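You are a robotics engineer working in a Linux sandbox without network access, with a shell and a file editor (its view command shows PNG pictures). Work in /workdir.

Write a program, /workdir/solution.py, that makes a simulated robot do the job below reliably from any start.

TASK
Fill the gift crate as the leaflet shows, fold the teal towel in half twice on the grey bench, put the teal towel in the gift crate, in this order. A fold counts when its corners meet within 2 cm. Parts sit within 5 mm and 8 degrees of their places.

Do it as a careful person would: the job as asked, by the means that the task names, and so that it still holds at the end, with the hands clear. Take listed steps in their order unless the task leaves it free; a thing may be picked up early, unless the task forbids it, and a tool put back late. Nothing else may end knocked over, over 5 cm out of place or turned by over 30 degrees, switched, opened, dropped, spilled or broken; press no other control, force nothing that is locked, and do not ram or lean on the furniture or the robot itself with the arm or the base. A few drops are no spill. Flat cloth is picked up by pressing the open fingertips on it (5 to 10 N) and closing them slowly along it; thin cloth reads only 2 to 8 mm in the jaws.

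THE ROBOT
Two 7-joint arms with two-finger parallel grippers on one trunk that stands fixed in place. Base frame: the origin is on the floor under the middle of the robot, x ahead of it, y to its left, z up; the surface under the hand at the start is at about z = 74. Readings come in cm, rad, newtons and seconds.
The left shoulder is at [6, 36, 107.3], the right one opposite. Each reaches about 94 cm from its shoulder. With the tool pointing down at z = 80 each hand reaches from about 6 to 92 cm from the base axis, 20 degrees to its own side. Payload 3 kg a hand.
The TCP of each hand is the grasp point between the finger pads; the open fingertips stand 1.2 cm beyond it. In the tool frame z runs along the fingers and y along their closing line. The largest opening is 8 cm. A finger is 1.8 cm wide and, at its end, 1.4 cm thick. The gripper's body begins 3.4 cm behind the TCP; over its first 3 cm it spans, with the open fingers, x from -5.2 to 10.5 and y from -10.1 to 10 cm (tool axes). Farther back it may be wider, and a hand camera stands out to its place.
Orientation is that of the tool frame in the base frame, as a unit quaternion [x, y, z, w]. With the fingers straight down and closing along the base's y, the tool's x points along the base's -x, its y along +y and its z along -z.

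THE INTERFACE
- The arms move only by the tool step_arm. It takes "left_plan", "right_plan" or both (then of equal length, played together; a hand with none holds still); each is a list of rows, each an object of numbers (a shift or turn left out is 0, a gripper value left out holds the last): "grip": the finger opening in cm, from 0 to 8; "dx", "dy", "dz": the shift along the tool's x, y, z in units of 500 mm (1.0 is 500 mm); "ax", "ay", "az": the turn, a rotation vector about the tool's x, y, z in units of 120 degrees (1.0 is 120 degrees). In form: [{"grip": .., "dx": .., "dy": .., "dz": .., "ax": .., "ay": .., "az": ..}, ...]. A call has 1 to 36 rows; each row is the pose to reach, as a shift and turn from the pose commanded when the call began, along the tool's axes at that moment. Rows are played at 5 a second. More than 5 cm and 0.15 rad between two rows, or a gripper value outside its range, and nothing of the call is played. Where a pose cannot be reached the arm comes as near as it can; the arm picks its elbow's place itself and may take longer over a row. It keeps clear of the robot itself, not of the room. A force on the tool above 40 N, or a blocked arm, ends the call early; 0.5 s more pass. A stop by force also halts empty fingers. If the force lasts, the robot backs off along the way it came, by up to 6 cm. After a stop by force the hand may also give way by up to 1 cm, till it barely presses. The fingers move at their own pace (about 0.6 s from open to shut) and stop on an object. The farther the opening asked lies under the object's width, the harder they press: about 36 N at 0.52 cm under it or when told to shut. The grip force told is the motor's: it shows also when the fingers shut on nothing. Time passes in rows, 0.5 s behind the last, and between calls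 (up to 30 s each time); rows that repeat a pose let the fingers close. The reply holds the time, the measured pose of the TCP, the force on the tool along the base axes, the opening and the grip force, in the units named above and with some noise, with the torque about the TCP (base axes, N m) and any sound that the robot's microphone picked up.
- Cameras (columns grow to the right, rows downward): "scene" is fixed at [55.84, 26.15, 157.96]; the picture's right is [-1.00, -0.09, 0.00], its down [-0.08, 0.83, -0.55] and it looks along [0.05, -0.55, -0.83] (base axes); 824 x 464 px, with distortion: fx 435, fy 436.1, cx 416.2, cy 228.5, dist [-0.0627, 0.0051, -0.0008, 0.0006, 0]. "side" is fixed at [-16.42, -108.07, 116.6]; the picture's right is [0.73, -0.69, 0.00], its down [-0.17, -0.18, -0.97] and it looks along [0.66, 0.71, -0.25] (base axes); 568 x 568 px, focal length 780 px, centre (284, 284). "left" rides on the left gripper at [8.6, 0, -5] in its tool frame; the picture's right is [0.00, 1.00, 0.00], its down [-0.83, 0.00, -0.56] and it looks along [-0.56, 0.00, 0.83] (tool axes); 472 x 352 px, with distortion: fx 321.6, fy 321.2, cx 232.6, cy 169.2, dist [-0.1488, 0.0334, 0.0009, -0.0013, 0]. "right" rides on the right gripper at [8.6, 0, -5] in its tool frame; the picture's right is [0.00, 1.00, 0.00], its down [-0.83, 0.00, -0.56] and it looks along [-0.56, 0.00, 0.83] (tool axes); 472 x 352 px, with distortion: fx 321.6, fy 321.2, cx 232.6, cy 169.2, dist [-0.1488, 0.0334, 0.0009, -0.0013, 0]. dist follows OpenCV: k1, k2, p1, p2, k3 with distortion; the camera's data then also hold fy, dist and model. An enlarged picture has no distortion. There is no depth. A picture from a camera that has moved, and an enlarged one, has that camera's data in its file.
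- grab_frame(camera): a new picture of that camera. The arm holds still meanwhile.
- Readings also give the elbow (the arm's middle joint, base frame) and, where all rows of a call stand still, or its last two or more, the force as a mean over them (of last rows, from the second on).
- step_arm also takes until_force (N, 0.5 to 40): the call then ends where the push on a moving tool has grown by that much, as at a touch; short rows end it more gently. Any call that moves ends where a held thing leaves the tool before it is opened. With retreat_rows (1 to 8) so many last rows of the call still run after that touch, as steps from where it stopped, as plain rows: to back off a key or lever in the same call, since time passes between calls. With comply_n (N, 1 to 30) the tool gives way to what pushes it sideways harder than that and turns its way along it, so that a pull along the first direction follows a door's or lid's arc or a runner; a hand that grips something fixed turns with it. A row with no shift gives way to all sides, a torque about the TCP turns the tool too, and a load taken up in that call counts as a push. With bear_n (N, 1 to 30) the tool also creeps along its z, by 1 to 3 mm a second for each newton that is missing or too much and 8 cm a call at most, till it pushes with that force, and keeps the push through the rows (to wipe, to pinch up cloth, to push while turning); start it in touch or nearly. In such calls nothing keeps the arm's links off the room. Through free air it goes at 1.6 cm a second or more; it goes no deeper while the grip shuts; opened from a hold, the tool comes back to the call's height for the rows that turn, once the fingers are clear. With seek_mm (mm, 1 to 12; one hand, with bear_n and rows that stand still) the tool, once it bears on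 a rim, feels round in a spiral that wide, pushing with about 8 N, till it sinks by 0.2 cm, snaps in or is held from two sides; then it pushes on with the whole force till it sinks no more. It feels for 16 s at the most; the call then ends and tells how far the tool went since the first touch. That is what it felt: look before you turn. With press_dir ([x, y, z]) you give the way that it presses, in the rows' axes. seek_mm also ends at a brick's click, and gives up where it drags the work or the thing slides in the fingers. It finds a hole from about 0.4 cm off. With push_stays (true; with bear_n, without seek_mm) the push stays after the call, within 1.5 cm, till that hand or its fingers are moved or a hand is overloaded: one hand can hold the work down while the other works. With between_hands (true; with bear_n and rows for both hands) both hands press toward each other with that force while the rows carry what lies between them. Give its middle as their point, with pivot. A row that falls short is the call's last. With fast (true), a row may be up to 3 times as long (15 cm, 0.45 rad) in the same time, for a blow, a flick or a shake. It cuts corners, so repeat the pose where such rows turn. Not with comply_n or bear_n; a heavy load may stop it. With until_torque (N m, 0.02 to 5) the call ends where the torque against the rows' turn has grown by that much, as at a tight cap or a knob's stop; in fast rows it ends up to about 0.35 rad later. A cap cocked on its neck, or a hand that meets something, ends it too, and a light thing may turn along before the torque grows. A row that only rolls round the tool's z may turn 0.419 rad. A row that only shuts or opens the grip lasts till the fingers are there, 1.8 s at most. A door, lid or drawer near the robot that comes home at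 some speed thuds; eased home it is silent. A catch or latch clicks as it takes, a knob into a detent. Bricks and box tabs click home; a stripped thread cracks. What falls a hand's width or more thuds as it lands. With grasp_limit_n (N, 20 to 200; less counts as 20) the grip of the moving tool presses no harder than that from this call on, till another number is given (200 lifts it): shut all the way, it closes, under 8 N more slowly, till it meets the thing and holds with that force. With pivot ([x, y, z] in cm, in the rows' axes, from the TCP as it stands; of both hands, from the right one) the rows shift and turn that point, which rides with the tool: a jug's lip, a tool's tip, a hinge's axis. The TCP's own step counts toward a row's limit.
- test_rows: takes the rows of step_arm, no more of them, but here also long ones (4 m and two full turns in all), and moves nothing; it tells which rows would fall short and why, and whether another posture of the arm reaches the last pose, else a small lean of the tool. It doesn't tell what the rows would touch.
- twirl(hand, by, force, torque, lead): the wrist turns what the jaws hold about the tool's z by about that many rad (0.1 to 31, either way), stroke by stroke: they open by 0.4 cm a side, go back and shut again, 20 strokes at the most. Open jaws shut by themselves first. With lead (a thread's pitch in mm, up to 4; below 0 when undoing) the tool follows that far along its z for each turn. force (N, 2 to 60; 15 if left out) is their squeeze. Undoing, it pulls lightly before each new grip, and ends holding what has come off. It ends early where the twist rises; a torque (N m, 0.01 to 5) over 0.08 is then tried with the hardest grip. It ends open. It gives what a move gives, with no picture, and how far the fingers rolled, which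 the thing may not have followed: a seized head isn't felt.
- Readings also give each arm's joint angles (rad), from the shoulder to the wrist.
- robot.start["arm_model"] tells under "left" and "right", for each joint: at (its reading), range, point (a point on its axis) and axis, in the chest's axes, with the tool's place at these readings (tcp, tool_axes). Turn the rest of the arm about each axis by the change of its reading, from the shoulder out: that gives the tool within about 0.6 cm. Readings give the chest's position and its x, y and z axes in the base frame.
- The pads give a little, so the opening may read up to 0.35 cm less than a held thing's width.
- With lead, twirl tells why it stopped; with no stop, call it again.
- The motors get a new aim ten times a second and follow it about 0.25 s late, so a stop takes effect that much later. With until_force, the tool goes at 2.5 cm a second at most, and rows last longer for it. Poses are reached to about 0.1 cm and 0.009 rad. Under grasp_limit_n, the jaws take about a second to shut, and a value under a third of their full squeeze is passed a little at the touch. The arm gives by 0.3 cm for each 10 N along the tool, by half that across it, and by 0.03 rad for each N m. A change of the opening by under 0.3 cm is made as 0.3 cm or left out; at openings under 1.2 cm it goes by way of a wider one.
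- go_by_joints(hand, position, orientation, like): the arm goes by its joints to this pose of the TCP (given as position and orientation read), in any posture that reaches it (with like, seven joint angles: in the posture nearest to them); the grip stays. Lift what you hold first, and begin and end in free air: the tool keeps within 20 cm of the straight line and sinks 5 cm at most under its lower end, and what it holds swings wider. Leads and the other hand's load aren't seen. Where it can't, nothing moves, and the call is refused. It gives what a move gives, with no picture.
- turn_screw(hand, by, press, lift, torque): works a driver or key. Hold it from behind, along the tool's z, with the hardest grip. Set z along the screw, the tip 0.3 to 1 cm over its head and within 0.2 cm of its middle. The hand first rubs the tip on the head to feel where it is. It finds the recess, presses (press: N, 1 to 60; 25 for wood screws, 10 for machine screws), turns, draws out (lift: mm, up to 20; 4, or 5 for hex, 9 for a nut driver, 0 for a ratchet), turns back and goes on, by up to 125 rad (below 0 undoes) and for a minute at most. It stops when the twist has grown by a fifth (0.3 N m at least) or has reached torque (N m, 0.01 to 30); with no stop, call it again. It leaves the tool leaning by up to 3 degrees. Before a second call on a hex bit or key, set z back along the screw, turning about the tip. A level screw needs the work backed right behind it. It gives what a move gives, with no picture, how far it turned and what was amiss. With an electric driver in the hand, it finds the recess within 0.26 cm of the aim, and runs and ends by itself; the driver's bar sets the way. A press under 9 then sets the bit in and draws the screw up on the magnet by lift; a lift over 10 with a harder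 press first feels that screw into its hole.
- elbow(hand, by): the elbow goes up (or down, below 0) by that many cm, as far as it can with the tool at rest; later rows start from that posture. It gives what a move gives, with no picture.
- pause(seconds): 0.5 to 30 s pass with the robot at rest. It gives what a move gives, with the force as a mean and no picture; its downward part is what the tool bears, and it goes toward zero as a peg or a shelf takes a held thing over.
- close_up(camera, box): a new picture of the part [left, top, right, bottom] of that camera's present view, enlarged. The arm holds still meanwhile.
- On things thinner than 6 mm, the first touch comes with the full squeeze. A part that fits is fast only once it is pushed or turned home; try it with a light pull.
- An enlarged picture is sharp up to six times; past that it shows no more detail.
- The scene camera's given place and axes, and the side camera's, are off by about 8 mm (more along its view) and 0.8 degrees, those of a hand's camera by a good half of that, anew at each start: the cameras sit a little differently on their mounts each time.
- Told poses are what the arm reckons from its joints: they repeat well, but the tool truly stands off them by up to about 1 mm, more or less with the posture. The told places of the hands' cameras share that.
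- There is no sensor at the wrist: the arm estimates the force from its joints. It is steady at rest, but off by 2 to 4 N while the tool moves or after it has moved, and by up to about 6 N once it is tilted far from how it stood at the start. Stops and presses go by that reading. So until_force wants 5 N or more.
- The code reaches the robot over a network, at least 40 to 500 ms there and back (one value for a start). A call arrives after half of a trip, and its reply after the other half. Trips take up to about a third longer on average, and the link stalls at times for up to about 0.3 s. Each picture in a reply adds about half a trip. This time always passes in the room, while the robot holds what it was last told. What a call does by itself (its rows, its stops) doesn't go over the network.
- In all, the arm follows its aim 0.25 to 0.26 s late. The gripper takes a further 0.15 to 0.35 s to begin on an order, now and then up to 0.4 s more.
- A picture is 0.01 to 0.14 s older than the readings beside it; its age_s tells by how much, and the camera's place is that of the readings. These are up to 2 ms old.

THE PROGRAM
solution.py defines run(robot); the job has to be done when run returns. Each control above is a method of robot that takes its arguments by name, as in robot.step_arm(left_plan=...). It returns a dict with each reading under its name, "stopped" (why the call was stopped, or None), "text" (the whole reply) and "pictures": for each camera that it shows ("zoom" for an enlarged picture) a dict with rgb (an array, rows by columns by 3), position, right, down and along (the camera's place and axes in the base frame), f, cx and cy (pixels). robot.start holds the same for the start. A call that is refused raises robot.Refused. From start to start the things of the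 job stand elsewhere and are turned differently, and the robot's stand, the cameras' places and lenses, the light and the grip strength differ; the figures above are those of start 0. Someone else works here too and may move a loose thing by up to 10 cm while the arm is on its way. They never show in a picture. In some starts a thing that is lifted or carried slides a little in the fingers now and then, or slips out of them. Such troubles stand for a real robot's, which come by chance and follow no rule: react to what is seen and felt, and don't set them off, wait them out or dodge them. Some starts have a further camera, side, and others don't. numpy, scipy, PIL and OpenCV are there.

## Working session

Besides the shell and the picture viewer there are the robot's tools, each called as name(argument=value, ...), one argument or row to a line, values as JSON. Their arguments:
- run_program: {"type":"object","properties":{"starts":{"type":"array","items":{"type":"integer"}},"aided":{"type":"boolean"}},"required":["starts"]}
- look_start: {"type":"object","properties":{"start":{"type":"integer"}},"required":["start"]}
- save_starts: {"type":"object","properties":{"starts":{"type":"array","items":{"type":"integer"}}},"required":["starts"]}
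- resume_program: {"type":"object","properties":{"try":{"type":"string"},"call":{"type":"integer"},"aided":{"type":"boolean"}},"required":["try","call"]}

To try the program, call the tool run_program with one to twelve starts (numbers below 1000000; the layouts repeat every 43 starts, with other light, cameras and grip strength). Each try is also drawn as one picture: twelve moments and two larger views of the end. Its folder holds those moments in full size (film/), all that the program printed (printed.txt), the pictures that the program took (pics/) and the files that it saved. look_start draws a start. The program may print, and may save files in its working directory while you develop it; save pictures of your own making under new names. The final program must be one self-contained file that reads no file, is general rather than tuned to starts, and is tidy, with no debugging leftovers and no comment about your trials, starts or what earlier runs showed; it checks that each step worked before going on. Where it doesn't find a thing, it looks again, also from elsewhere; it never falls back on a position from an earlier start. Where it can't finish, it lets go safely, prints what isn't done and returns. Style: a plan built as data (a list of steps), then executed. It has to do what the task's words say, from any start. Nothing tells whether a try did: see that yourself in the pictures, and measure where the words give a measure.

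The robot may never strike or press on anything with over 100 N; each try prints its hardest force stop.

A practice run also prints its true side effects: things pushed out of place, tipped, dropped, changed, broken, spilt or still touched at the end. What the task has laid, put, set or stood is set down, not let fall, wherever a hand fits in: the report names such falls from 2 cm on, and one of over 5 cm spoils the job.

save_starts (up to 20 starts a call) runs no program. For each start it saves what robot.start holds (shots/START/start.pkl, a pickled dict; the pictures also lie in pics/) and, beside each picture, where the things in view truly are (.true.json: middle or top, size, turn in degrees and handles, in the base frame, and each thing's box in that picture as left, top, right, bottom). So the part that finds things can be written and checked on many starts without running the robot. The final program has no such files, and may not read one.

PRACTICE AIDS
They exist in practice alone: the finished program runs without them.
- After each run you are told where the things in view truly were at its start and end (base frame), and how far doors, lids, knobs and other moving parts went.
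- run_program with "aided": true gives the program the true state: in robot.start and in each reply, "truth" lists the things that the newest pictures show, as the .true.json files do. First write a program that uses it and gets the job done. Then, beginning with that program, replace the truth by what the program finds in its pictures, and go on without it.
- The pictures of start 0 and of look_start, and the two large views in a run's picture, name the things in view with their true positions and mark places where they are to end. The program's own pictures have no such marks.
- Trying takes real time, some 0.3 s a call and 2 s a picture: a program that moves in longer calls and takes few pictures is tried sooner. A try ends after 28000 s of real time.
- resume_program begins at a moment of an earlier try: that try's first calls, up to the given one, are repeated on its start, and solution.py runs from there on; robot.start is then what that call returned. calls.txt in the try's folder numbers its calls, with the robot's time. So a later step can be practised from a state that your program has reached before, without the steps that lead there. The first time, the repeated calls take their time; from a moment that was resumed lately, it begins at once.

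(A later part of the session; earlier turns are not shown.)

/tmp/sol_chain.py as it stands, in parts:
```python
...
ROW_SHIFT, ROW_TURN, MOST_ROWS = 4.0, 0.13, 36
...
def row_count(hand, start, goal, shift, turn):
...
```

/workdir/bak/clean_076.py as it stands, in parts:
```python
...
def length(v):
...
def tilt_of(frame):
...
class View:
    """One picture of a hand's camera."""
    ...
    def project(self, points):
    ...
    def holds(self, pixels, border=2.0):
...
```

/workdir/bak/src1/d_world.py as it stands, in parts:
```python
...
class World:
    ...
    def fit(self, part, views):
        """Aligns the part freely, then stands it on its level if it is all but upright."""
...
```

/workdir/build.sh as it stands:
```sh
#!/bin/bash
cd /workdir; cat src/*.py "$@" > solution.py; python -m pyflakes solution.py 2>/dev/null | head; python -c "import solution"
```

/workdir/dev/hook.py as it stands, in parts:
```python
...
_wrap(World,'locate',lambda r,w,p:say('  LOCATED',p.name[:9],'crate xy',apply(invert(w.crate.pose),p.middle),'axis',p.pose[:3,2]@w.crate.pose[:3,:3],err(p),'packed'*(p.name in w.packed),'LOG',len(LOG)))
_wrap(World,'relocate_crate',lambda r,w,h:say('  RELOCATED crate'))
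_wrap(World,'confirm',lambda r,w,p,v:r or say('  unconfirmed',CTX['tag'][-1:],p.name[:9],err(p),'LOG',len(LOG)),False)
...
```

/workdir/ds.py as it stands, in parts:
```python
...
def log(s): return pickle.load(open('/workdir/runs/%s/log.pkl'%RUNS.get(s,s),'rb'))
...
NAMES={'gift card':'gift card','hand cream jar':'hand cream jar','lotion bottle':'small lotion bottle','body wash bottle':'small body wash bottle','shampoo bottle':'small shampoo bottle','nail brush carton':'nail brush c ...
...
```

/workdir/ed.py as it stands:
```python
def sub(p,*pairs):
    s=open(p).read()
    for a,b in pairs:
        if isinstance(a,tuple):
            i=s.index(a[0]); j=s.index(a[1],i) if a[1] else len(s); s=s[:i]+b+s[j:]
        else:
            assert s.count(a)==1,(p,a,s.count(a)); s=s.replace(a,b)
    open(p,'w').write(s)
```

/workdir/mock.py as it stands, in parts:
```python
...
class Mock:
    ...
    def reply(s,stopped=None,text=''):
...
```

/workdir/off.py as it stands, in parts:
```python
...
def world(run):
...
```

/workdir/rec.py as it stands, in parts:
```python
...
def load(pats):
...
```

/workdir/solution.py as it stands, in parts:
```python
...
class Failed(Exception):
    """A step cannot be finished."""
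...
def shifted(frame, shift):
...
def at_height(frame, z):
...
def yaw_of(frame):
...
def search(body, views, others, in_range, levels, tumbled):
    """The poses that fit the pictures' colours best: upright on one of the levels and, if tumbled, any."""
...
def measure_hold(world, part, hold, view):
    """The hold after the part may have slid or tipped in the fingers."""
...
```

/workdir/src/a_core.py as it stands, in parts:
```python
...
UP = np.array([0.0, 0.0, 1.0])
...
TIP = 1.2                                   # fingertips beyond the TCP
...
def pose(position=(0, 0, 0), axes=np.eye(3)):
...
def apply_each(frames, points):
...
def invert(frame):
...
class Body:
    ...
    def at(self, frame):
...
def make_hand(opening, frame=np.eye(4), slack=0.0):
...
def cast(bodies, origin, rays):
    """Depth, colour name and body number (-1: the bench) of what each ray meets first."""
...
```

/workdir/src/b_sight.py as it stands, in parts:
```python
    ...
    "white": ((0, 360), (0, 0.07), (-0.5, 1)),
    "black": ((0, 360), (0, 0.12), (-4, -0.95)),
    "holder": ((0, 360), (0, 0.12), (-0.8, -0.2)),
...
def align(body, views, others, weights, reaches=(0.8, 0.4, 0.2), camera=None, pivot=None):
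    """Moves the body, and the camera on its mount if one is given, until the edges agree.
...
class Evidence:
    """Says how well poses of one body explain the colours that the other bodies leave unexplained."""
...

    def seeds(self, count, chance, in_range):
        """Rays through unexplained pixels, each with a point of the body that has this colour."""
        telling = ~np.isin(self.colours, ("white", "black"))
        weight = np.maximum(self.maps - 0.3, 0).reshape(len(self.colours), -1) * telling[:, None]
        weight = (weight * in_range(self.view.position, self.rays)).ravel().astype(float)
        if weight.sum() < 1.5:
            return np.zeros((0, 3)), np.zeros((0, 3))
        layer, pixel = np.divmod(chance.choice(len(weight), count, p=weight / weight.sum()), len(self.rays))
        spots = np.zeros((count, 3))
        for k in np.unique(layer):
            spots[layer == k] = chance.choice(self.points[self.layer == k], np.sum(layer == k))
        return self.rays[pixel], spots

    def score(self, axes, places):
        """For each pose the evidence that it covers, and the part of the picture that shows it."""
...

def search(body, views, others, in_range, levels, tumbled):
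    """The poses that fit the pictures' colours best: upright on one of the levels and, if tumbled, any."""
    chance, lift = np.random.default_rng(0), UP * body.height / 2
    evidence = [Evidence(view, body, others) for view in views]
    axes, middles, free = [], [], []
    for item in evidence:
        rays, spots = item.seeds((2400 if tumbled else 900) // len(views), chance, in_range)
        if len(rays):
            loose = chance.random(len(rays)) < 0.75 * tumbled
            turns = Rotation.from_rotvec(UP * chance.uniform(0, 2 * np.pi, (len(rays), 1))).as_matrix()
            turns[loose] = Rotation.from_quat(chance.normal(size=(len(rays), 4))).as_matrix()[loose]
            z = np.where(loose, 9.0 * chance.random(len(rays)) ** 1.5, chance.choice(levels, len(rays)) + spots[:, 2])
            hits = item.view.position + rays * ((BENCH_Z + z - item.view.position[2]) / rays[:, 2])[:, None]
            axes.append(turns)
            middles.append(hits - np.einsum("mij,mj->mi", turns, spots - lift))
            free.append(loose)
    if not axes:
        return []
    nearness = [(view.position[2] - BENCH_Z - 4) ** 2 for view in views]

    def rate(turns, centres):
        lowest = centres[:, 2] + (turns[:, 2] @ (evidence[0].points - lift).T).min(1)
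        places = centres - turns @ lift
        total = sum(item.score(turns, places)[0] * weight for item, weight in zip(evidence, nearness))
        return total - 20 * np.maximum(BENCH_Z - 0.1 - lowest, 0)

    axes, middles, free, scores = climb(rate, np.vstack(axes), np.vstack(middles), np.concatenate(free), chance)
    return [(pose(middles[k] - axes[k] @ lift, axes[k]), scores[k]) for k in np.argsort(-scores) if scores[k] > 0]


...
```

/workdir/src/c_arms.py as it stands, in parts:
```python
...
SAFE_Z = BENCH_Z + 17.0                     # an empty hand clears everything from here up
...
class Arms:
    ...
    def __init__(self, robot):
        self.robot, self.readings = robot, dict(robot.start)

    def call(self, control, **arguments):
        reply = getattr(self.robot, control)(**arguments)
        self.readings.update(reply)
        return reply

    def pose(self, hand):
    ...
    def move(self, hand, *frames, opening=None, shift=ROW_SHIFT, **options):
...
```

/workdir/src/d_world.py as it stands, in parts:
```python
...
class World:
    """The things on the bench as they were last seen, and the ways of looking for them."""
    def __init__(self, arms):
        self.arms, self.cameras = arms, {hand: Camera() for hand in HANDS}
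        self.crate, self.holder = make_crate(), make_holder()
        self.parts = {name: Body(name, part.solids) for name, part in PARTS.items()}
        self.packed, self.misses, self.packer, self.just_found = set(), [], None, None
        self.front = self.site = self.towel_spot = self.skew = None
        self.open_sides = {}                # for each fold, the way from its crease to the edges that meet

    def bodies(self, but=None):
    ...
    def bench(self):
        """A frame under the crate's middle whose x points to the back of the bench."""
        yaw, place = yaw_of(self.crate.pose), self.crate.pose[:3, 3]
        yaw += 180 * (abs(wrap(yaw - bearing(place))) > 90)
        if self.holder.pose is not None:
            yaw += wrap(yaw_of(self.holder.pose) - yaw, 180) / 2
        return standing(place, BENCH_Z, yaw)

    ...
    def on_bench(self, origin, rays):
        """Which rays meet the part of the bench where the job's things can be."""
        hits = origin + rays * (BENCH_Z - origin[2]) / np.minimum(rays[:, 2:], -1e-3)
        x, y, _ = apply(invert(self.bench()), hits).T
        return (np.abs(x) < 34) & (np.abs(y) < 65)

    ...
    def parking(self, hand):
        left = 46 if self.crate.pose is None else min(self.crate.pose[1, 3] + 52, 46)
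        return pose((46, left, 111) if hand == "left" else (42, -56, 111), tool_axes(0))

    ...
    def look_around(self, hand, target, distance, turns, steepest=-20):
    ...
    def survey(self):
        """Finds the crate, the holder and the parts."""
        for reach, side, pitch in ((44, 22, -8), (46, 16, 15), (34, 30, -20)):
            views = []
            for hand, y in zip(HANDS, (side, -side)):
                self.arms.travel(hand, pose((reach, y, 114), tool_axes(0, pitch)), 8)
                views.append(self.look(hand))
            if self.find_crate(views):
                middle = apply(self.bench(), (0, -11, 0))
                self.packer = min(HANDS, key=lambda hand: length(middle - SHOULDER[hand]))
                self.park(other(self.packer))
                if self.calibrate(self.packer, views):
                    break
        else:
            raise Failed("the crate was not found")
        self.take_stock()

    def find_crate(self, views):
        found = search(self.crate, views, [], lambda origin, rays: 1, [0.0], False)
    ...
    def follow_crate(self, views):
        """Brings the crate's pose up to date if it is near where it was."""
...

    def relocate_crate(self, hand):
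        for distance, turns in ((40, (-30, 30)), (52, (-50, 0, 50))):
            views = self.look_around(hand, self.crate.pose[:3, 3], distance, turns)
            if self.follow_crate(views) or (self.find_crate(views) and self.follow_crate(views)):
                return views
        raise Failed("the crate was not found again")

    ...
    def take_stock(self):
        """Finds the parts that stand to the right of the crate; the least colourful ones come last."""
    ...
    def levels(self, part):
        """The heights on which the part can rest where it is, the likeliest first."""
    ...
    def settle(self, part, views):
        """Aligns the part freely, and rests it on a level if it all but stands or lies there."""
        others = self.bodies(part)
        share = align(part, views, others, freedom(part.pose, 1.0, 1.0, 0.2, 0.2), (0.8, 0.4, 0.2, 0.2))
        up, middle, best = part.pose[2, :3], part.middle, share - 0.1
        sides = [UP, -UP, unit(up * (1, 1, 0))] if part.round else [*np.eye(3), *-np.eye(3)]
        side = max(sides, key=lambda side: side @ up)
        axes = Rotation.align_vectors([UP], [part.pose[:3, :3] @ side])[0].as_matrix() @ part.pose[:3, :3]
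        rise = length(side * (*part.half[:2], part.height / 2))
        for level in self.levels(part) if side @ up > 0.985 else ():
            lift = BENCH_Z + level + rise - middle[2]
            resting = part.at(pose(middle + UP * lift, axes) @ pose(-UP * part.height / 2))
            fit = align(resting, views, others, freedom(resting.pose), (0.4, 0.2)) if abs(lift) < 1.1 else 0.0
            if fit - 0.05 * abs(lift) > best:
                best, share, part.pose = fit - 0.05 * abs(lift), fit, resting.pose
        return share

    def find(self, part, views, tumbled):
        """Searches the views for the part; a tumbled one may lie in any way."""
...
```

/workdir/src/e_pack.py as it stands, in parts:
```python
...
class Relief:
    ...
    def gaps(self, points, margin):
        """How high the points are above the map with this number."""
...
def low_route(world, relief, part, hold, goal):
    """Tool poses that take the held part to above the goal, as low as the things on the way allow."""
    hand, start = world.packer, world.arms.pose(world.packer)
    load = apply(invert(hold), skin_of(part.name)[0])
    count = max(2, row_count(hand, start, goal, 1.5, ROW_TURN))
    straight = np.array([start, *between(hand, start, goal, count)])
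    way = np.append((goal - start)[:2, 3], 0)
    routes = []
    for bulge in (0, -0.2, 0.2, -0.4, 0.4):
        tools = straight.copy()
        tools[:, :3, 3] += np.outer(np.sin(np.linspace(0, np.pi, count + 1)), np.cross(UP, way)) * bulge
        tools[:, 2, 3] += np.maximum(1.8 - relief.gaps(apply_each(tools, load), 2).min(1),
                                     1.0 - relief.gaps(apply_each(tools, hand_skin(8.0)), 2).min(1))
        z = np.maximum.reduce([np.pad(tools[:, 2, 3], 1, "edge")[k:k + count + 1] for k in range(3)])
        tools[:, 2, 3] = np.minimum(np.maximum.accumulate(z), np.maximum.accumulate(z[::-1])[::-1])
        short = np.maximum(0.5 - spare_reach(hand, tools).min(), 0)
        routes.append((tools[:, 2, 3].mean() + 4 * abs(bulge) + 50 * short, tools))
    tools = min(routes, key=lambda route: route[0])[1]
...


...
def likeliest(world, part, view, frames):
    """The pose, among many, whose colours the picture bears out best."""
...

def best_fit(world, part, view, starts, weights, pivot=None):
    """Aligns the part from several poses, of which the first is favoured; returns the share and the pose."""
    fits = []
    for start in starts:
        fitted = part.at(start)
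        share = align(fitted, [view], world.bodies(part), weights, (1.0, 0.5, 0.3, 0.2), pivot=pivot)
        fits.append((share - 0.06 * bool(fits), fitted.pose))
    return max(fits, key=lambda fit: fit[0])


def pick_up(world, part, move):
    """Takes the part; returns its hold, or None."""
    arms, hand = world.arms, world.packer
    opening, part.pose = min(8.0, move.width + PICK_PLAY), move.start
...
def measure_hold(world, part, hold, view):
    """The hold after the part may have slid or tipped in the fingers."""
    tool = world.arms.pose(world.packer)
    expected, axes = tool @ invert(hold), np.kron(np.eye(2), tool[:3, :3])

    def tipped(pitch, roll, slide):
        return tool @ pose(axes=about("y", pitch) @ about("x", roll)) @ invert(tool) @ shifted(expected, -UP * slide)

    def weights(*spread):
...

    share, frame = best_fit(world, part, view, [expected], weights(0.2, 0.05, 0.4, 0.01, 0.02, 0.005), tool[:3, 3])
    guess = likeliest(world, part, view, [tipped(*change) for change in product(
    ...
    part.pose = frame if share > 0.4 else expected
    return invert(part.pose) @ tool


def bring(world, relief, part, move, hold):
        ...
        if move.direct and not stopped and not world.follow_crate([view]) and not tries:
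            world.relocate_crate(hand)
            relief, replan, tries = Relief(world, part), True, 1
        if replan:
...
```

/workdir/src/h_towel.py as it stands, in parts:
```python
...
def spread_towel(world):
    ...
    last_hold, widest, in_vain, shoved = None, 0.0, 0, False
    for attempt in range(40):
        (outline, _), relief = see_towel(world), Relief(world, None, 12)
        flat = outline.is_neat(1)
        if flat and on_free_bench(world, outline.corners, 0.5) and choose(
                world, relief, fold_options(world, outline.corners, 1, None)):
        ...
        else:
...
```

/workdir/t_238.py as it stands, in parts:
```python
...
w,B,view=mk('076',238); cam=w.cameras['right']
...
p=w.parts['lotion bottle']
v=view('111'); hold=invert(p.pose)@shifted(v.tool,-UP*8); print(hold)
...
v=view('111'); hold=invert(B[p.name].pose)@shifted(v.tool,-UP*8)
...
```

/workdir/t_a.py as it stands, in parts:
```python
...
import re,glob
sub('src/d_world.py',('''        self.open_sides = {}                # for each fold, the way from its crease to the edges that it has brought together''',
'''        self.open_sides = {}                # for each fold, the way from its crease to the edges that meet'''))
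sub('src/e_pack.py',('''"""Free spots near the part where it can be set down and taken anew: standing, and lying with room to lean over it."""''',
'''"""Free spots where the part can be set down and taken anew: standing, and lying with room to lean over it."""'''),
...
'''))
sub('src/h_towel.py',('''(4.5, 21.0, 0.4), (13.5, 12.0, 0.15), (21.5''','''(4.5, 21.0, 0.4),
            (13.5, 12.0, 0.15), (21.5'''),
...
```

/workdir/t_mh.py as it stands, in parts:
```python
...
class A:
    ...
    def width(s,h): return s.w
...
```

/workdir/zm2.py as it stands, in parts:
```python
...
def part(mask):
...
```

View /workdir/v/a.png

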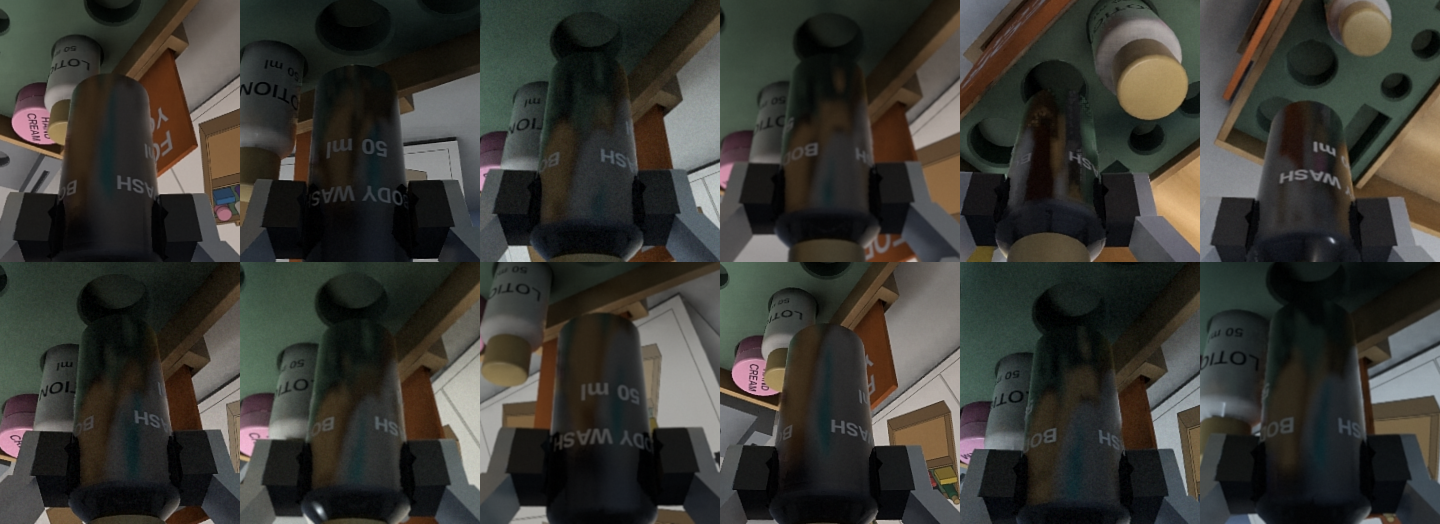

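```bash
cd /workdir
grep -n "\.fingers" src/*.py dev/*.py mock*.py | head; sed -n 25,45p src/i_fold.py; sed -n 150,227p src/i_fold.py; grep -n "bench" dev/*.py mock*.py | head
```

```text
src/b_sight.py:68:        self.fingers = make_hand(opening, tool, slack=0.25)
src/b_sight.py:118:        return cast([*bodies, self.fingers], self.position, rays)
    return outline


def outward(corners, k):
    """The outward direction of the side that begins at this corner."""
    return normal_of(unit(corners[(k + 1) % 4] - corners[k % 4]))


def on_free_bench(world, points, margin=2.5):
    x, y, _ = apply(invert(world.front), [lifted(point, 0) for point in points]).T
    return x.min() > margin and y.min() > 12.5 and y.max() < 62


def fold_stops(corners, k, hold, layers, drag):
    """The stops that take this side to the opposite one, after pulling the towel some way along."""
    out, far = outward(corners, k), outward(corners, k + 2)
    taken, met = (1 - hold.share) * corners[[k, k - 1]] + hold.share * corners[[k - 3, k - 2]]
    pin = taken - FLAP[layers] * out - hold.aside * normal_of(out)
    landing = met + (BEYOND[layers] - FLAP[layers]) * far + hold.aside * normal_of(far) + drag * out
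    start = pin + drag * out
    stops = [Stop(lifted(pin, 0.4 * layers), bearing(out), TAKE), Stop(lifted(pin, 2.0), bearing(out), SET)]
    corner = standing(max(corners, key=(sides[0] + sides[1]).dot), BENCH_Z + floor, way + 135)
    looks = [(way, (88, 78)), (way, (63, 70, 55))] + [(way + aside, (27, 35, 45)) for aside in (-35, 35) if not floor]
    views = [enlarged_view(world, relief, apply(corner, (-1.6, -1.6, 1.2)), *look) for look in looks]
    if any(views[:2]):
        spread = corner_spread(corner, views[0], views[1] or views[0], *views[2:])
        if spread > MOST_SPREAD[floor]:
            raise Inexact(f"the towel's corners lie {spread:.1f} cm apart")


def to_bay(world, corners):
    """The number of the folded towel's spine, the bearing at which it enters the bay, and the motion to there."""
    k = min(range(4), key=lambda k: outward(corners, k) @ world.open_sides[2])
    way = yaw_of(world.crate.pose) + (90 if world.crate.pose[:2, 0] @ world.front[:2, 0] < 0 else -90)
    bay = apply(world.crate.pose, (*BAY.mean(0), 0))[:2] - 0.4 * heading(way)
    return k, way, Motion(corners.mean(0), wrap(way - bearing(outward(corners, k))), bay)


def line_up_towel(world):
    """Pushes the folded towel to the crate's side, spine foremost, since a long pull would fan its layers out."""
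    world.park(other(world.packer))
    world.relocate_crate(world.packer)
    for _ in range(4):
        outline = see_sheet(world, 4)
        _, way, (centre, turn, bay) = to_bay(world, outline.corners)
        goal = bay - RUN_IN * heading(way)
        if length(goal - centre) < 1.5 and abs(turn) < 8:
            return
        options = [option for share, cost in ((1.0, 0), (0.5, 4))
                   for option in shove_options(world, outline, Motion(centre, share * turn, goal), cost)]
        pushing = choose(world, Relief(world, None, 12), options, 4)
        if pushing is None:
            return
        turning = about("z", shove(world, pushing))[:2, :2]
        world.open_sides = {fold: turning @ side for fold, side in world.open_sides.items()}


def stow_options(world, corners):
    """The ways to draw the folded towel into its bay by its spine."""
    k, way, motion = to_bay(world, corners)
    out = outward(corners, k)
    aside = OFF_CENTRE * np.sign(world.open_sides[1] @ normal_of(out)) * normal_of(out)
    pin = (corners[k] + corners[(k + 1) % 4]) / 2 - FLAP[4] * out + aside
    stops = [Stop(lifted(pin, 1.5), bearing(out), TAKE), Stop(lifted(pin, 3.5), bearing(out), SET)]
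    stops += [Stop(lifted(motion.of(pin) - back * heading(way), CRATE_FLOOR + z), way, SWING if back else SET)
              for back, z in STOW_PATH]
    return [Option(0.0, {hand: stops}) for hand in HANDS if abs(motion.turn) < 40]


def stow_towel(world):
    """Carries the folded towel into the crate."""
    arms = world.arms
    world.park(other(world.packer))
    world.relocate_crate(world.packer)
    for _ in range(4):
        stowing = choose(world, Relief(world, None, 12), stow_options(world, see_sheet(world, 4).corners), 4)
        if stowing is None:
            raise Spoiled("the folded towel cannot be taken where it lies")
        strokes = take_edge(world, stowing, 4)
        if strokes is None:
            continue
        (hand, raising), (_, lowering) = *strokes.items(), *stowing.strokes.items()
        if not (carry(arms, {hand: raising[1:2] + lowering[2:3]}, 1.5) and carry(arms, {hand: lowering[3:]}, 1.3)):
            put_down(world, [hand])
            raise Spoiled("the towel slipped on the way")
        release(arms, {hand: lowering[-1]}, FLAP[4])
        world.towel_spot = apply(world.crate.pose, (*BAY.mean(0), 0))[:2]
        return
    raise Spoiled("the folded towel cannot be taken")


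def check_towel(world):
    """Looks whether the towel lies folded and wholly inside its bay."""
    corners = see_sheet(world, 4, CRATE_FLOOR).corners
    inside = apply(invert(world.crate.pose), [lifted(corner, 0) for corner in corners])[:, :2]
    if (inside < BAY[0] - 0.5).any() or (inside > BAY[1] + 0.5).any():
        raise Spoiled("the towel does not lie inside the crate")


dev/aid1.py:17:        wall=Body('leaflet',[box((0,5),(-40,50),(0,33),'bench')],h@pose([back,0,0],about('y',36)))
dev/l_out.py:6:    w.front=w.bench()@pose((-21,0,0)); w.site=w.front@pose((20,38,0)); w.towel_spot=apply(w.crate.pose,(*BAY.mean(0),0))[:2]
dev/redo.py:1:# force one redo: on the bench or in the crate
dev/towel.py:64:    prepare_bench(w); s=invert(w.front)@w.site; say('site',s[:2,3],'%.0f'%yaw_of(s),'front',w.front[:2,3],'%.1f'%yaw_of(w.front),[c.calibrated for c in w.cameras.values()])
dev/towel.py:65:PLAN=[s._replace(action=_prep) if s.action is prepare_bench else s for s in PLAN]
mock.py:7:COL={'red':(170,40,40),'pink':(200,130,170),'purple':(90,50,150),'blue':(50,110,170),'green':(25,95,55),'insert':(75,105,78),'yellow':(190,175,60),'cap':(190,170,115),'wood':(180,145,100),'orange':(190,100,45),'white':(215,215,215),'black':(35,35,35),'holder':(105,105,108),'bench':(165,165,165),'hand':(45,45,45),'teal':(50,150,150)}
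mock.py:92:        Y=v.on_level(px,74.3+.5*(s.stage>2))[:,:2]; M=cv2.fillPoly(np.zeros((3000,3000),np.uint8),[np.round((s.cloth+(0,70))*20).astype(np.int32)],1); q=np.clip(np.round((Y+(0,70))*20).astype(int),0,2999); im[(M[q[:,1],q[:,0]]>0)&((c=='bench')|((c=='wood')&(X[:,2]<74.7)))]=(80,150,158)
```

```bash
cd /workdir && grep -h "STOP" runs/07[0-3]*/trace.txt | sed 's/.*STOP//' | cut -c1-100 | sed 's/[0-9.]\+/N/g' | sort | uniq -c | sort -rn | head -8
python - <<'EOF'
from ed import sub
sub('src/b_sight.py',
('"black": ((0, 360), (0, 0.12), (-4, -0.95)),','"black": ((0, 360), (0, 0.2), (-4, -0.95)),'),
('self.fingers = make_hand(opening, tool, slack=0.25)','self.in_front = [make_hand(opening, tool, slack=0.25)]      # what rides along before the lens'),
('cast([*bodies, self.fingers], self.position, rays)','cast([*bodies, *self.in_front], self.position, rays)'),
(('    def seeds(self, count, chance, in_range):','        if weight.sum() < 1.5:'),
'''    def seeds(self, count, chance, in_range, any_colour):
        """Rays through unexplained pixels, each with a point of the body that has this colour.

        White and black, of which there is much around, count only if any colour does, and then for a half at most.
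        """
        weight = np.maximum(self.maps - 0.3, 0).reshape(len(self.colours), -1) * in_range(self.view.position, self.rays)
        plain = np.isin(self.colours, ("white", "black"))
        weight[plain] *= any_colour * min(1, (weight[~plain].sum() + 2) / (weight[plain].sum() + 2))
        weight = weight.ravel().astype(float)
'''),
('chance, in_range)\n        if len(rays):','chance, in_range, tumbled)\n        if len(rays):'))
sub('src/d_world.py',
('self.front = self.site = self.towel_spot = self.skew = None','self.middle = self.front = self.site = self.towel_spot = self.skew = None'),
('''        """A frame under the crate's middle whose x points to the back of the bench."""
''','''        """A frame where the crate's middle was at first, whose x points to the back of the bench."""
        if self.middle is not None:
            return self.middle
'''),
('min(self.crate.pose[1, 3] + 52, 46)','min(self.bench()[1, 3] + 52, 46)'),
('''        self.take_stock()
''','''        self.take_stock()
        self.middle = self.bench()
'''),
(('    def relocate_crate(self, hand):','            if self.follow_crate(views) or'),
'''    def relocate_crate(self, hand, load=None):
        """Finds the crate anew; load is the part that the hand holds meanwhile."""
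        hold = load and invert(load.pose) @ self.arms.pose(hand)
        for distance, turns in ((40, (-30, 30)), (52, (-50, 0, 50))):
            views = self.look_around(hand, self.crate.pose[:3, 3], distance, turns)
            for view in views if load else ():
                view.in_front.append(load.at(view.tool @ invert(hold)))
'''))
sub('src/e_pack.py',
('''    """Tool poses that take the held part to above the goal, as low as the things on the way allow."""
''','''    """Tool poses that take the held part to above the goal: low, yet clear even if it slides to the fingertips."""
'''),
('''    count = max(2, row_count(hand, start, goal, 1.5, ROW_TURN))
''','''    sag = np.clip(TIP - load[:, 2].min(), 2.2, 4.0)
    count = max(2, row_count(hand, start, goal, 1.5, ROW_TURN))
'''),
('np.maximum(1.8 - relief.gaps(apply_each(tools, load), 2).min(1),','np.maximum(sag - relief.gaps(apply_each(tools, load), 2).min(1),'),
(('def best_fit(','def pick_up('),
'''def best_fit(world, part, view, starts, weights, pivot=None):
    """Aligns the part from several poses, of which the first is favoured; returns the merit and the pose."""
    fits, others = [], world.bodies(part)
    evidence = Evidence(view, part, others)
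    for start in starts:
        fitted = part.at(start)
        share = align(fitted, [view], others, weights, (1.0, 0.5, 0.3, 0.2), pivot=pivot)
        (colours,), (cover,) = evidence.score(fitted.pose[None, :3, :3], fitted.pose[None, :3, 3])
        fits.append((share + 0.3 * colours / max(cover, 1e-6) - 0.06 * bool(fits), fitted.pose))
    return max(fits, key=lambda fit: fit[0])


'''),
(('''    tool = world.arms.pose(world.packer)
    expected, axes''','    def tipped('),
'''    tool = world.arms.pose(world.packer)
    if len(part.solids) > 1 and world.arms.width(world.packer) < 2.6 and hold[2, 3] < 7.4:
        hold = pose(UP * 8.2, hold[:3, :3])             # the bottle now hangs by its cap
    expected, axes = tool @ invert(hold), np.kron(np.eye(2), tool[:3, :3])

'''),
(('    share, frame = best_fit(world, part, view, [expected], weights','    return invert(part.pose) @ tool\n'),
'''    slid = [tipped(0, 0, slide) for slide in (0, 0.8, 1.6, 2.4, 3.2)]
    merit, frame = best_fit(world, part, view, slid, weights(0.2, 0.05, 0.4, 0.01, 0.02, 0.005), tool[:3, 3])
    guess = likeliest(world, part, view, [tipped(*change) for change in product(
        range(-24, 25, 6), range(-15, 16, 5), np.arange(0, 3.3, 0.4))])
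    starts = [guess] + [tipped(pitch, roll, 0.6) for pitch, roll in ((0, 0), (-12, 0), (12, 0), (0, -9), (0, 9))]
    loose = best_fit(world, part, view, starts, weights(0.3, 0.15, 0.6, 0.08, 0.08, 0.01), tool[:3, 3])
    if loose[0] > max(merit + 0.08, 0.6):
        merit, frame = loose
    part.pose = frame if merit > 0.5 else expected
'''),
('            world.relocate_crate(hand)\n','            world.relocate_crate(hand, part)\n'))
EOF
sed -i "s/_wrap(World,'relocate_crate',lambda r,w,h:/_wrap(World,'relocate_crate',lambda r,w,h,l=None:/" dev/hook.py; ./build.sh; git diff 2>/dev/null | head -0; diff <(cat bak/src15/e_pack.py) src/e_pack.py | head -90; grep -n "class Body" -A40 src/a_core.py | head -60
```

```text
     12  ['pinch'] stopped in row N (left hand): the force on the tool passed its limit at N N (the reading
      2  ['pinch'] stopped in row N (right hand): the force on the tool passed its limit at N N (the readin
      2  ['hang_and_lay'] stopped in row N (left hand): the held thing left the tool; the commanded pose is 
      2  ['carry'] stopped in row N (right hand): the held thing left the tool; the commanded pose is now th
      1  ['hover'] stopped in row N (left hand): the arm was blocked (arm near the other arm); the commande
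      1  ['carry'] stopped in row N (right hand): the held thing left the tool; the commanded pose is now t
      1  ['carry'] stopped in row N (left hand): the held thing left the tool; the commanded pose is now the
      1  ['carry'] stopped in row N (left hand): the arm was blocked (forearm on something outside); the com
183c183
<     """Tool poses that take the held part to above the goal, as low as the things on the way allow."""
---
>     """Tool poses that take the held part to above the goal: low, yet clear even if it slides to the fingertips."""
185a186
>     sag = np.clip(TIP - load[:, 2].min(), 2.2, 4.0)
193c194
<         tools[:, 2, 3] += np.maximum(1.8 - relief.gaps(apply_each(tools, load), 2).min(1),
---
>         tools[:, 2, 3] += np.maximum(sag - relief.gaps(apply_each(tools, load), 2).min(1),
216,217c217,219
<     """Aligns the part from several poses, of which the first is favoured; returns the share and the pose."""
<     fits = []
---
>     """Aligns the part from several poses, of which the first is favoured; returns the merit and the pose."""
>     fits, others = [], world.bodies(part)
>     evidence = Evidence(view, part, others)
220,221c222,224
<         share = align(fitted, [view], world.bodies(part), weights, (1.0, 0.5, 0.3, 0.2), pivot=pivot)
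<         fits.append((share - 0.06 * bool(fits), fitted.pose))
---
>         share = align(fitted, [view], others, weights, (1.0, 0.5, 0.3, 0.2), pivot=pivot)
>         (colours,), (cover,) = evidence.score(fitted.pose[None, :3, :3], fitted.pose[None, :3, 3])
>         fits.append((share + 0.3 * colours / max(cover, 1e-6) - 0.06 * bool(fits), fitted.pose))
266a270,271
>     if len(part.solids) > 1 and world.arms.width(world.packer) < 2.6 and hold[2, 3] < 7.4:
>         hold = pose(UP * 8.2, hold[:3, :3])             # the bottle now hangs by its cap
275c280,281
<     share, frame = best_fit(world, part, view, [expected], weights(0.2, 0.05, 0.4, 0.01, 0.02, 0.005), tool[:3, 3])
---
>     slid = [tipped(0, 0, slide) for slide in (0, 0.8, 1.6, 2.4, 3.2)]
>     merit, frame = best_fit(world, part, view, slid, weights(0.2, 0.05, 0.4, 0.01, 0.02, 0.005), tool[:3, 3])
280,282c286,288
<     if loose[0] > max(share + 0.04, 0.5):
<         share, frame = loose
<     part.pose = frame if share > 0.4 else expected
---
>     if loose[0] > max(merit + 0.08, 0.6):
>         merit, frame = loose
>     part.pose = frame if merit > 0.5 else expected
311c317
<             world.relocate_crate(hand)
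---
>             world.relocate_crate(hand, part)
133:class Body:
134-    """A rigid thing made of boxes and cylinders; its origin is the middle of its underside."""
135-
136-    def __init__(self, name, solids, frame=None, rims=()):
137-        self.name, self.solids, self.pose, self.rims = name, solids, frame, list(rims)
138-        self.round = solids[0].round
139-        self.half = solids[0].half
140-        self.height = max(s.centre[2] + s.half[2] for s in solids)
141-
142-    def at(self, frame):
143-        return Body(self.name, self.solids, frame, self.rims)
144-
145-    @property
146-    def middle(self):
147-        return apply(self.pose, UP * self.height / 2)
148-
149-    def turned(self, axes):
150-        """The pose after a turn about the middle, given in the body's own axes."""
151-        return self.pose @ pose(UP * self.height / 2, axes) @ pose(-UP * self.height / 2)
152-
153-    def distance(self, points):
154-        """Signed distance of the points from the surface."""
155-        local = apply(invert(self.pose), points)
156-        nearest = np.inf
157-        for solid in self.solids:
158-            p = np.abs(local - solid.centre)
159-            if solid.round:
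160-                q = np.stack([np.hypot(p[..., 0], p[..., 1]), p[..., 2]], -1) - solid.half[1:]
161-            else:
162-                q = p - solid.half
163-            outside = np.linalg.norm(np.maximum(q, 0), axis=-1)
164-            nearest = np.minimum(nearest, outside + np.minimum(q.max(-1), 0))
165-        return nearest
166-
167-
168-# name: solids, place in the crate (x toward the card slot, y to the left), place in the holder
169-Part = namedtuple("Part", "solids seat stock")
170-PARTS = {
171-    "gift card": Part(carton(0.3, 6.0, 9.0, "orange"), (16.6, 0.0, 2.8), (14.8, 0.0)),
172-    "hand cream jar": Part([cylinder(2.2, (0, 4.4), "pink", 0.25)], (12.48, -7.4, 1.0), (-12.9, 2.7)),
173-    "lotion bottle": Part(bottle("white"), (12.48, -1.7, 1.0), (3.8, 3.2)),
```

```bash
cd /workdir && python - <<'EOF'
from ed import sub
sub('src/d_world.py',
('''        hold = load and invert(load.pose) @ self.arms.pose(hand)
''','''        if load:
            hold = invert(load.pose) @ self.arms.pose(hand)
            self.arms.move(hand, at_height(self.arms.pose(hand), SAFE_Z + 6))
'''))
sub('src/c_arms.py',
('self.robot, self.readings = robot, dict(robot.start)','self.robot, self.readings, self.knocks = robot, dict(robot.start), 0'),
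('''        self.readings.update(reply)
''','''        self.readings.update(reply)
        self.knocks += any(words in (reply.get("stopped") or "") for words in ("passed its limit", "something outside"))
'''))
sub('src/h_towel.py',
('''    for attempt in range(40):
''','''    for attempt in range(40):
        if world.arms.knocks > 8:
            raise Failed("the arms keep meeting something")
'''))
EOF
./build.sh; awk 'length>120' solution.py
python t_241.py | sed '/--- tints/,$d' | grep -v "^    \[" | cut -c1-250; python t_238.py | sed '/---- det/,$d'
cat >> t_240.py <<'EOF'
a,b='shampoo bottle','hand cream jar'
g=lambda nm:B[nm]
w.holder.pose=B['holder'].pose
w.arms.pose=lambda h:v.tool; w.arms.width=lambda h:6.0
hold=invert(p.pose)@shifted(view('026').tool,-UP*8); v=view('035',opening=6); h=measure_hold(w,p,hold,v); print(hold[:3,3],h[:3,3],h[:3,2])
c0=w.crate.pose
for ns in (('039','041'),('044','046','048')):
  for att in (0,1):
    w.crate.pose=c0; V=[view(n,opening=6) for n in ns]
    if att:
        for x in V: x.in_front.append(p.at(x.tool@invert(h)))
    f=search(w.crate,V,[],lambda o,r:1,[0.0],False); print(ns,att,[(s.round(),f[:2,3],round(yaw_of(f))) for f,s in f[:2]])
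    print('  ',w.follow_crate(V),w.find_crate(V),w.follow_crate(V),w.crate.pose[:3,3],yaw_of(w.crate.pose))
EOF
python t_240.py | tail -9; cat t_s.py | head -40
```

```text
0.8804597701149425 [-0.53  0.07  0.   -0.01 -0.    0.  ] [ 65.99 -14.92  74.  ] 0.8944022086413228 [-0.06  0.04  4.97  0.  ]
('099', '102', '104') [(array([ 56. , -17. ,  77.2]), 85, np.float64(24.1)), (array([ 56.3, -16.6,  78.2]), 153, np.float64(20.2)), (array([ 56.2, -17.1,  78.2]), 113, np.float64(19.8)), (array([44. , -5.1, 80. ]), 0, np.float64(5.5)), (array([44. , 
True [ 56.   -16.49  76.11] 90.00000050666155
  true [ 56.  -16.5  76.1] 0.5462962962962963 (np.float64(0.4580684237727424), np.float64(0.07006157221911634))
('107', '109', '113') [(array([ 40.6, -44.9,  87.2]), 133, np.float64(22.6)), (array([ 39.4, -42.4,  85.1]), 139, np.float64(21.1)), (array([ 40. , -42.6,  84.5]), 144, np.float64(19.7)), (array([ 35.5, -32.9,  78.4]), 0, np.float64(8.8)), (array([ 3
True [ 39.92 -42.52  84.21] 150.0150113030589
  true [ 55.94 -16.41  76.01] 0.5785123966942148 (np.float64(0.2081945496409327), np.float64(0.01824824769258648))
('115', '118', '120') [(array([40.3, -8.3, 85.9]), 81, np.float64(18.8)), (array([ 41.7, -10.6,  82.1]), 174, np.float64(18.6)), (array([ 42.1, -26.1,  84.8]), 65, np.float64(18.3)), (array([ 37.7, -24.4,  81.4]), 0, np.float64(9.4)), (array([ 35.2, 
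True [ 35.24 -18.98  79.84] 0.878595836553404
  true [ 56.   -16.47  76.14] 0.5676691729323309 (np.float64(0.3427224888186279), np.float64(0.080651252586331))
('122', '125', '128') [(array([ 39.3, -24.1,  89.2]), 47, np.float64(20.7)), (array([39.8, -5.5, 87. ]), 77, np.float64(18.5)), (array([ 37.7, -23.8,  83.5]), 111, np.float64(17.1)), (array([33.3,  7.2, 78.4]), 0, np.float64(8.2)), (array([ 36. , -25
True [40.05 -5.79 86.77] 74.79498471238658
  true [ 56.   -16.51  76.11] 0.6604651162790698 (np.float64(0.3515340482730423), np.float64(0.04145577297818253))
[[[ 0.    0.04 -0.13  0.  ]
  [ 0.    0.05 -0.04  0.  ]
  [-0.01  0.04 -0.02  0.  ]
  [ 0.01  0.04 -0.45  0.  ]
  [ 0.11 -0.27  0.16  0.  ]]]
['000', '004', '008', '011', '013', '017', '019', '022', '024']
0.934356047092401 [-0.09  0.36 -0.23  0.   -0.    0.  ] [ 53.16 -18.82  74.  ] -176.29682989542567
[[-0.66  0.75 -0.1   0.03]
 [ 0.74  0.67  0.11 -0.17]
 [ 0.15 -0.   -0.99  5.87]
 [ 0.    0.    0.    1.  ]]
120 [ 0.05 -0.09  8.36] [-0.1   0.11 -0.99] [ 40.25 -17.99  77.1 ] 0.5039324214787936
True True [51.24 -7.28 74.  ] 168.44802088919207
130 [ 0.04 -0.15  8.22] [-0.11  0.11 -0.99] [39.09 -3.24 76.34] 0.40610493018324484
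137 [ 0.07 -0.23  8.09] [-0.11  0.1  -0.99] [38.94 -3.1  77.21] 0.92382474926269
140 [-0.02 -0.11  8.44] [ 0.27 -0.3  -0.91] [ 53.3  -10.04  75.58] 32.189323103261984
143 [-0.03 -0.08  8.44] [ 0.27 -0.3  -0.91] [55.96 -8.82 75.79] 13.43735625337018
[0.52 0.01 6.55] [ 0.09 -0.09  8.12] [ 0.17 -0.   -0.98]
('039', '041') 0 [(np.float64(494.0), array([ 51.33, -11.65]), -178), (np.float64(493.0), array([ 52.44, -13.35]), -165)]
   False True False [ 51.33 -11.65  74.  ] -177.9224350565252
('039', '041') 1 [(np.float64(647.0), array([ 68.58, -10.24]), 7), (np.float64(645.0), array([ 68.78, -10.21]), 8)]
   False True True [ 68.55 -10.28  74.  ] 7.214592761190189
('044', '046', '048') 0 [(np.float64(2.0), array([106.04, -22.48]), 65), (np.float64(2.0), array([105.57, -22.12]), 63)]
   False False False [ 68.93 -14.22  74.  ] -2.190789749016941
('044', '046', '048') 1 [(np.float64(433.0), array([ 68.41, -10.29]), 8), (np.float64(433.0), array([ 68.43, -10.28]), 7)]
   False True True [ 68.61 -10.33  74.  ] 7.289468883945603
from ds import *
import time
np.set_printoptions(suppress=True,precision=2,linewidth=150)
print({n:len(skin_of(n)[0]) for n in [*PARTS,'gift crate']})
for s in RUNS:
    L=log(s); cams=views(L); E=[e for e in L if e['tag']=='cal']; h=E[0]['cam']; B=true_bodies(L[7]['T']); tc=B['gift crate'].pose
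    c=make_crate(); t0=time.time()
    R=search(c,[L[0]['view'],L[1]['view']],[],lambda o,r:1,[0.],False)
    print(s,'crate %.1fs'%(time.time()-t0),[(round(sc),round(length(p[:3,3]-tc[:3,3]),1),round(wrap(yaw_of(p)-yaw_of(tc)))) for p,sc in R])
    c.pose=R[0][0]
    V=[e['view'] for e in L if e['cam']==h and e['tag'] in('first','cal','survey')]
    q=align(c,V,[],freedom(c.pose),(2,1,.5,.25,.25),cams[h])
    V=[L[6]['view'],L[7]['view']]; found=[c]; out=[]
    for n in sorted(PARTS,key=lambda n:{"lotion bottle":2,"body wash bottle":1}.get(n,0)):
        b=Body(n,PARTS[n].solids); t0=time.time()
        def rng(o,r):
            p=o+r*((74-o[2])/np.minimum(r[:,2:],-1e-3)); p=apply(invert(c.pose),p); return np.hypot(p[:,0],p[:,1])<48
        R=search(b,V,found,rng,[0.,.4],False)
        if not R: out.append(n[:4]+' none'); continue
        b.pose=R[0][0]; e0=length((b.pose-B[n].pose)[:2,3]); q=align(b,V,found,freedom(b.pose,lift=.3),(.6,.3,.2)); found.append(b)
        out.append('%s %d %.1f>%.1f,%.1f q%.1f'%(n[:4],R[0][1],e0,length((b.pose-B[n].pose)[:2,3]),(b.pose-B[n].pose)[2,3],q))
    print('   ',' | '.join(out),'%.1fs'%(time.time()-t0))
```

```bash
cd /workdir && python - <<'EOF'
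from ed import sub
sub('src/b_sight.py',
(('    def seeds(self, count, chance, in_range, any_colour):','        weight = weight.ravel()'),
'''    def seeds(self, count, chance, inside, any_colour):
        """Rays through unexplained pixels, each with a point of the body that has this colour.

        There is much white and black around, so these count only well inside the range, and for a half at most.
        """
        plain = np.isin(self.colours, ("white", "black"))
        weight = np.maximum(self.maps - 0.3, 0).reshape(len(plain), -1)
        weight *= inside(self.view.position, self.rays) > np.where(plain, 15, 0)[:, None]
        weight[plain] *= any_colour * min(1, (weight[~plain].sum() + 2) / (weight[plain].sum() + 2))
'''),
('def search(body, views, others, in_range, levels, tumbled):','def search(body, views, others, inside, levels, tumbled):'),
('chance, in_range, tumbled)','chance, inside, tumbled)'))
sub('src/d_world.py',
('"""Which rays meet the part of the bench where the job\'s things can be."""','"""How far inside the range where the job\'s things can be the rays meet the bench."""'),
('return (np.abs(x) < 34) & (np.abs(y) < 65)','return np.minimum(34 - np.abs(x), 65 - np.abs(y))'))
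EOF
./build.sh; awk 'length>120' solution.py
python t_241.py | sed '/--- tints/,$d' | grep -E "^True|^False"
python - <<'EOF'
import pickle,glob,collections
n=0
for f in sorted(glob.glob('runs/0[2-7]*_start*/log.pkl')):
    try: L=pickle.load(open(f,'rb'))
    except Exception: continue
    if not isinstance(L,list) or not L or not isinstance(L[0],dict) or 'tag' not in L[0]: continue
    c=collections.Counter(e['tag'].split('/')[-1] for e in L if 'locate' in e['tag'] and 'relocate' not in e['tag'] or 'lostv' in e['tag'])
    if c: print(f[5:-8],dict(c),'poses' in L[0],end='; ')
EOF
cat t_p.py | head -40; sed -n 80,200p dev/hook.py | head -5; cat dev/drop.py
```

```text
True [ 56.   -16.5   76.08] 90.0000002195114
True [ 56.03 -16.6   77.04] 117.46604603151691
True [ 56.02 -16.48  76.13] 90.00000507010765
True [ 55.97 -16.41  76.63] 116.74608018900162
028_start0 {'lostv lotion bottle': 3} False; 028_start33 {'lostv lotion bottle': 3} False; 028_start36 {'lostv hand cream jar': 3, 'lostv soap carton': 3} False; 029_start100 {'locate': 6} True; 029_start101 {'locate': 6} True; 029_start102 {'locate': 9} True; 029_start103 {'locate': 6} True; 029_start104 {'locate': 9} True; 029_start105 {'locate': 9} True; 029_start11 {'locate': 6} True; 029_start36 {'locate': 3} True; 030_start100 {'locate': 126} True; 030_start106 {'locate': 12} True; 030_start107 {'locate': 12} True; 030_start108 {'locate': 12} True; 030_start109 {'locate': 21} True; 030_start110 {'locate': 9} True; 030_start112 {'locate': 9} True; 030_start113 {'locate': 9} True; 054_start11 {'locate': 15} True; 054_start23 {'locate': 3} True; 073_start165 {'locate': 3} True; import pickle,glob,re,collections
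from solution import *
D=[x for f in glob.glob('runs/033_*/probe.pkl') for x in pickle.load(open(f,'rb'))]
why=collections.Counter(); y=[]; M=[]
for T,text,n in D:
    k='ok' if 'fall short' not in text else 'other' if 'other arm' in text else re.search(r'row \d+: ([^;]*)',text).group(1)[:40]
    why[k]+=1; S=[skeleton(h,T[h][None])[0] for h in HANDS]; 
    if k in('ok','other'): y.append(k=='other'); M.append(np.linalg.norm(S[0][:,None]-S[1],axis=2))
print(why); y=np.array(y); M=np.array(M)
from scipy.optimize import minimize
def gap(r,M=M): return (M-r[:,None]-r).min((1,2))
def loss(r): g=gap(r); return np.logaddexp(0,np.where(y,g,-g)/1.0).sum()+.05*((r-5.5)**2).sum()
r=minimize(loss,np.full(14,6.),method='Powell').x; print(r.round(1)); g=gap(r)
for a in range(-5,7): m=(g>=a)&(g<a+1); print(a,m.sum(),y[m].sum(),end=' | ')
print(); print([t[:330] for T,t,n in D if 'other arm' in t][:2])
for h in HANDS:
    tw=np.array([float(twist(h,T[h]))+WRIST_MIDDLE[h] for T,t,n in D]); bad=np.array([bool(re.search(h+r' hand would fall short[^\n]*?7 at its',t)) for T,t,n in D])
    print(h,[(a,int(((tw>=a)&(tw<a+20)).sum()),int(bad[(tw>=a)&(tw<a+20)].sum())) for a in range(-220,220,20) if ((tw>=a)&(tw<a+20)).any()])
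_mv=Arms.move; _br=bring; DR={}
def bring(world,relief,part,move,hold):
    if 'rng' not in DR: DR['rng']=np.random.default_rng(int(abs(world.arms.robot.start['left_position'][0])*100)); DR['who']=set(DR['rng'].choice(list(PARTS)[1:],NDROP,replace=False))
    DR['now']=part.name in DR['who']; DR['who'].discard(part.name); DR['w']=move.width
    return _br(world,relief,part,move,hold)
def _move(s,hand,*frames,**k):
    if DR.get('now') and len(frames)>2:
        DR['now']=False; P=s.paths({hand:frames},None,3.2)[hand]; n=max(1,int(len(P)*DR['rng'].uniform(.0,.75)))
        say('  DROP at',n,'of',len(P)); s.play({hand:P[:n]+[(f,min(8,DR['w']+1)) for f,_ in P[n:n+3]]}); s.grip(hand,0); return 'dropped'
    return _mv(s,hand,*frames,**k)
Arms.move=_move
NDROP=3
```

```bash
cd /workdir && python - <<'EOF'
from ed import sub
sub('src/d_world.py',
('''        up, middle, best = part.pose[2, :3], part.middle, share - 0.1
''','''        up, middle = part.pose[2, :3], part.middle
'''),
('''        rise = length(side * (*part.half[:2], part.height / 2))
        for level in self.levels(part) if side @ up > 0.985 else ():
''','''        rise, best = length(side * (*part.half[:2], part.height / 2)), share - 0.1 * (side @ up > 0.985)
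        for level in self.levels(part) if side @ up > 0.85 else ():
'''))
EOF
./build.sh; python t_241.py | sed '/--- tints/,$d' | grep -E "^True|^False"
cp bak/clean_076.py old_sol.py
cat > t_loc.py <<'EOF'
import pickle,glob,sys,importlib,numpy as np,time
from ds import NAMES
S=importlib.import_module(sys.argv[1]); np.set_printoptions(suppress=True,precision=1,linewidth=170)
class A: pass
out=[]
for f in sorted(glob.glob('runs/029_*/log.pkl')+glob.glob('runs/030_*/log.pkl')+['runs/054_start11/log.pkl','runs/054_start23/log.pkl','runs/073_start165/log.pkl']):
    L=pickle.load(open(f,'rb')); idx=[i for i,e in enumerate(L) if e['tag'].split('/')[-1]=='locate']
    for i in idx[::3][:7]:
        E=L[i:i+3]; e=E[-1]; w=S.World(A()); w.packer=e['cam']; c=w.cameras[e['cam']]; c.mount=e['mount']
        first=next(x for x in L if x['cam']==e['cam']); S.View(first['pic'],c,first['tool'],8)
        for b in (w.crate,w.holder,*w.parts.values()): b.pose=e['poses'].get(b.name)
        T={}
        for x in L[:i+3]: T.update(x['T'])
        V=[S.View(x['pic'],c,x['tool'],x['w']) for x in E]
        errs={n:S.length(p.middle-T[NAMES[n]]['centre']) for n,p in w.parts.items() if p.pose is not None and NAMES[n] in T}
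        n=max(errs,key=errs.get)
        if errs[n]<1: n=min(errs,key=lambda n:-T[NAMES[n]]['tilt'])
        t=T[NAMES[n]]; p=w.parts[n]
        if sum(v.holds(v.project(np.array([t['centre']])),15)[0] for v in V)<2: continue
        ok=w.find(p,V,True); de=S.length(p.middle-t['centre']); dt=abs(S.tilt_of(p.pose)-t['tilt']); dt=min(dt,abs(180-S.tilt_of(p.pose)-t['tilt']))
        print(f[5:-8],i,n,ok,'%.1f %.0f'%(de,dt),'BAD'*bool(not ok or de>.6 or dt>8))
EOF
export OMP_NUM_THREADS=1 OPENBLAS_NUM_THREADS=1; time (python t_loc.py old_sol > /tmp/a0 & python t_loc.py solution > /tmp/a1; wait); paste /tmp/a0 <(sed 's/.*\(True\|False\)/\1/' /tmp/a1) | grep BAD; wc -l /tmp/a0; grep -c bottle /tmp/a0
```

```text
True [ 56.   -16.5   76.08] 90.0000002195114
True [ 56.03 -16.6   77.04] 117.46604603151691
True [ 56.02 -16.48  76.13] 90.00000507010765
True [ 55.99 -16.41  76.16] 89.99999620446144
030_start100 23 body wash bottle False 9.6 89 BAD	True 19.6 18 BAD
030_start100 29 body wash bottle True 18.3 90 BAD	True 18.4 2 BAD
054_start11 37 lotion bottle False 3.0 0 BAD	False 3.0 0 BAD
054_start11 43 lotion bottle False 0.3 0 BAD	True 0.1 0 
53 /tmp/a0
20
real	1m32.016s
user	2m45.499s
sys	0m1.957s
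```

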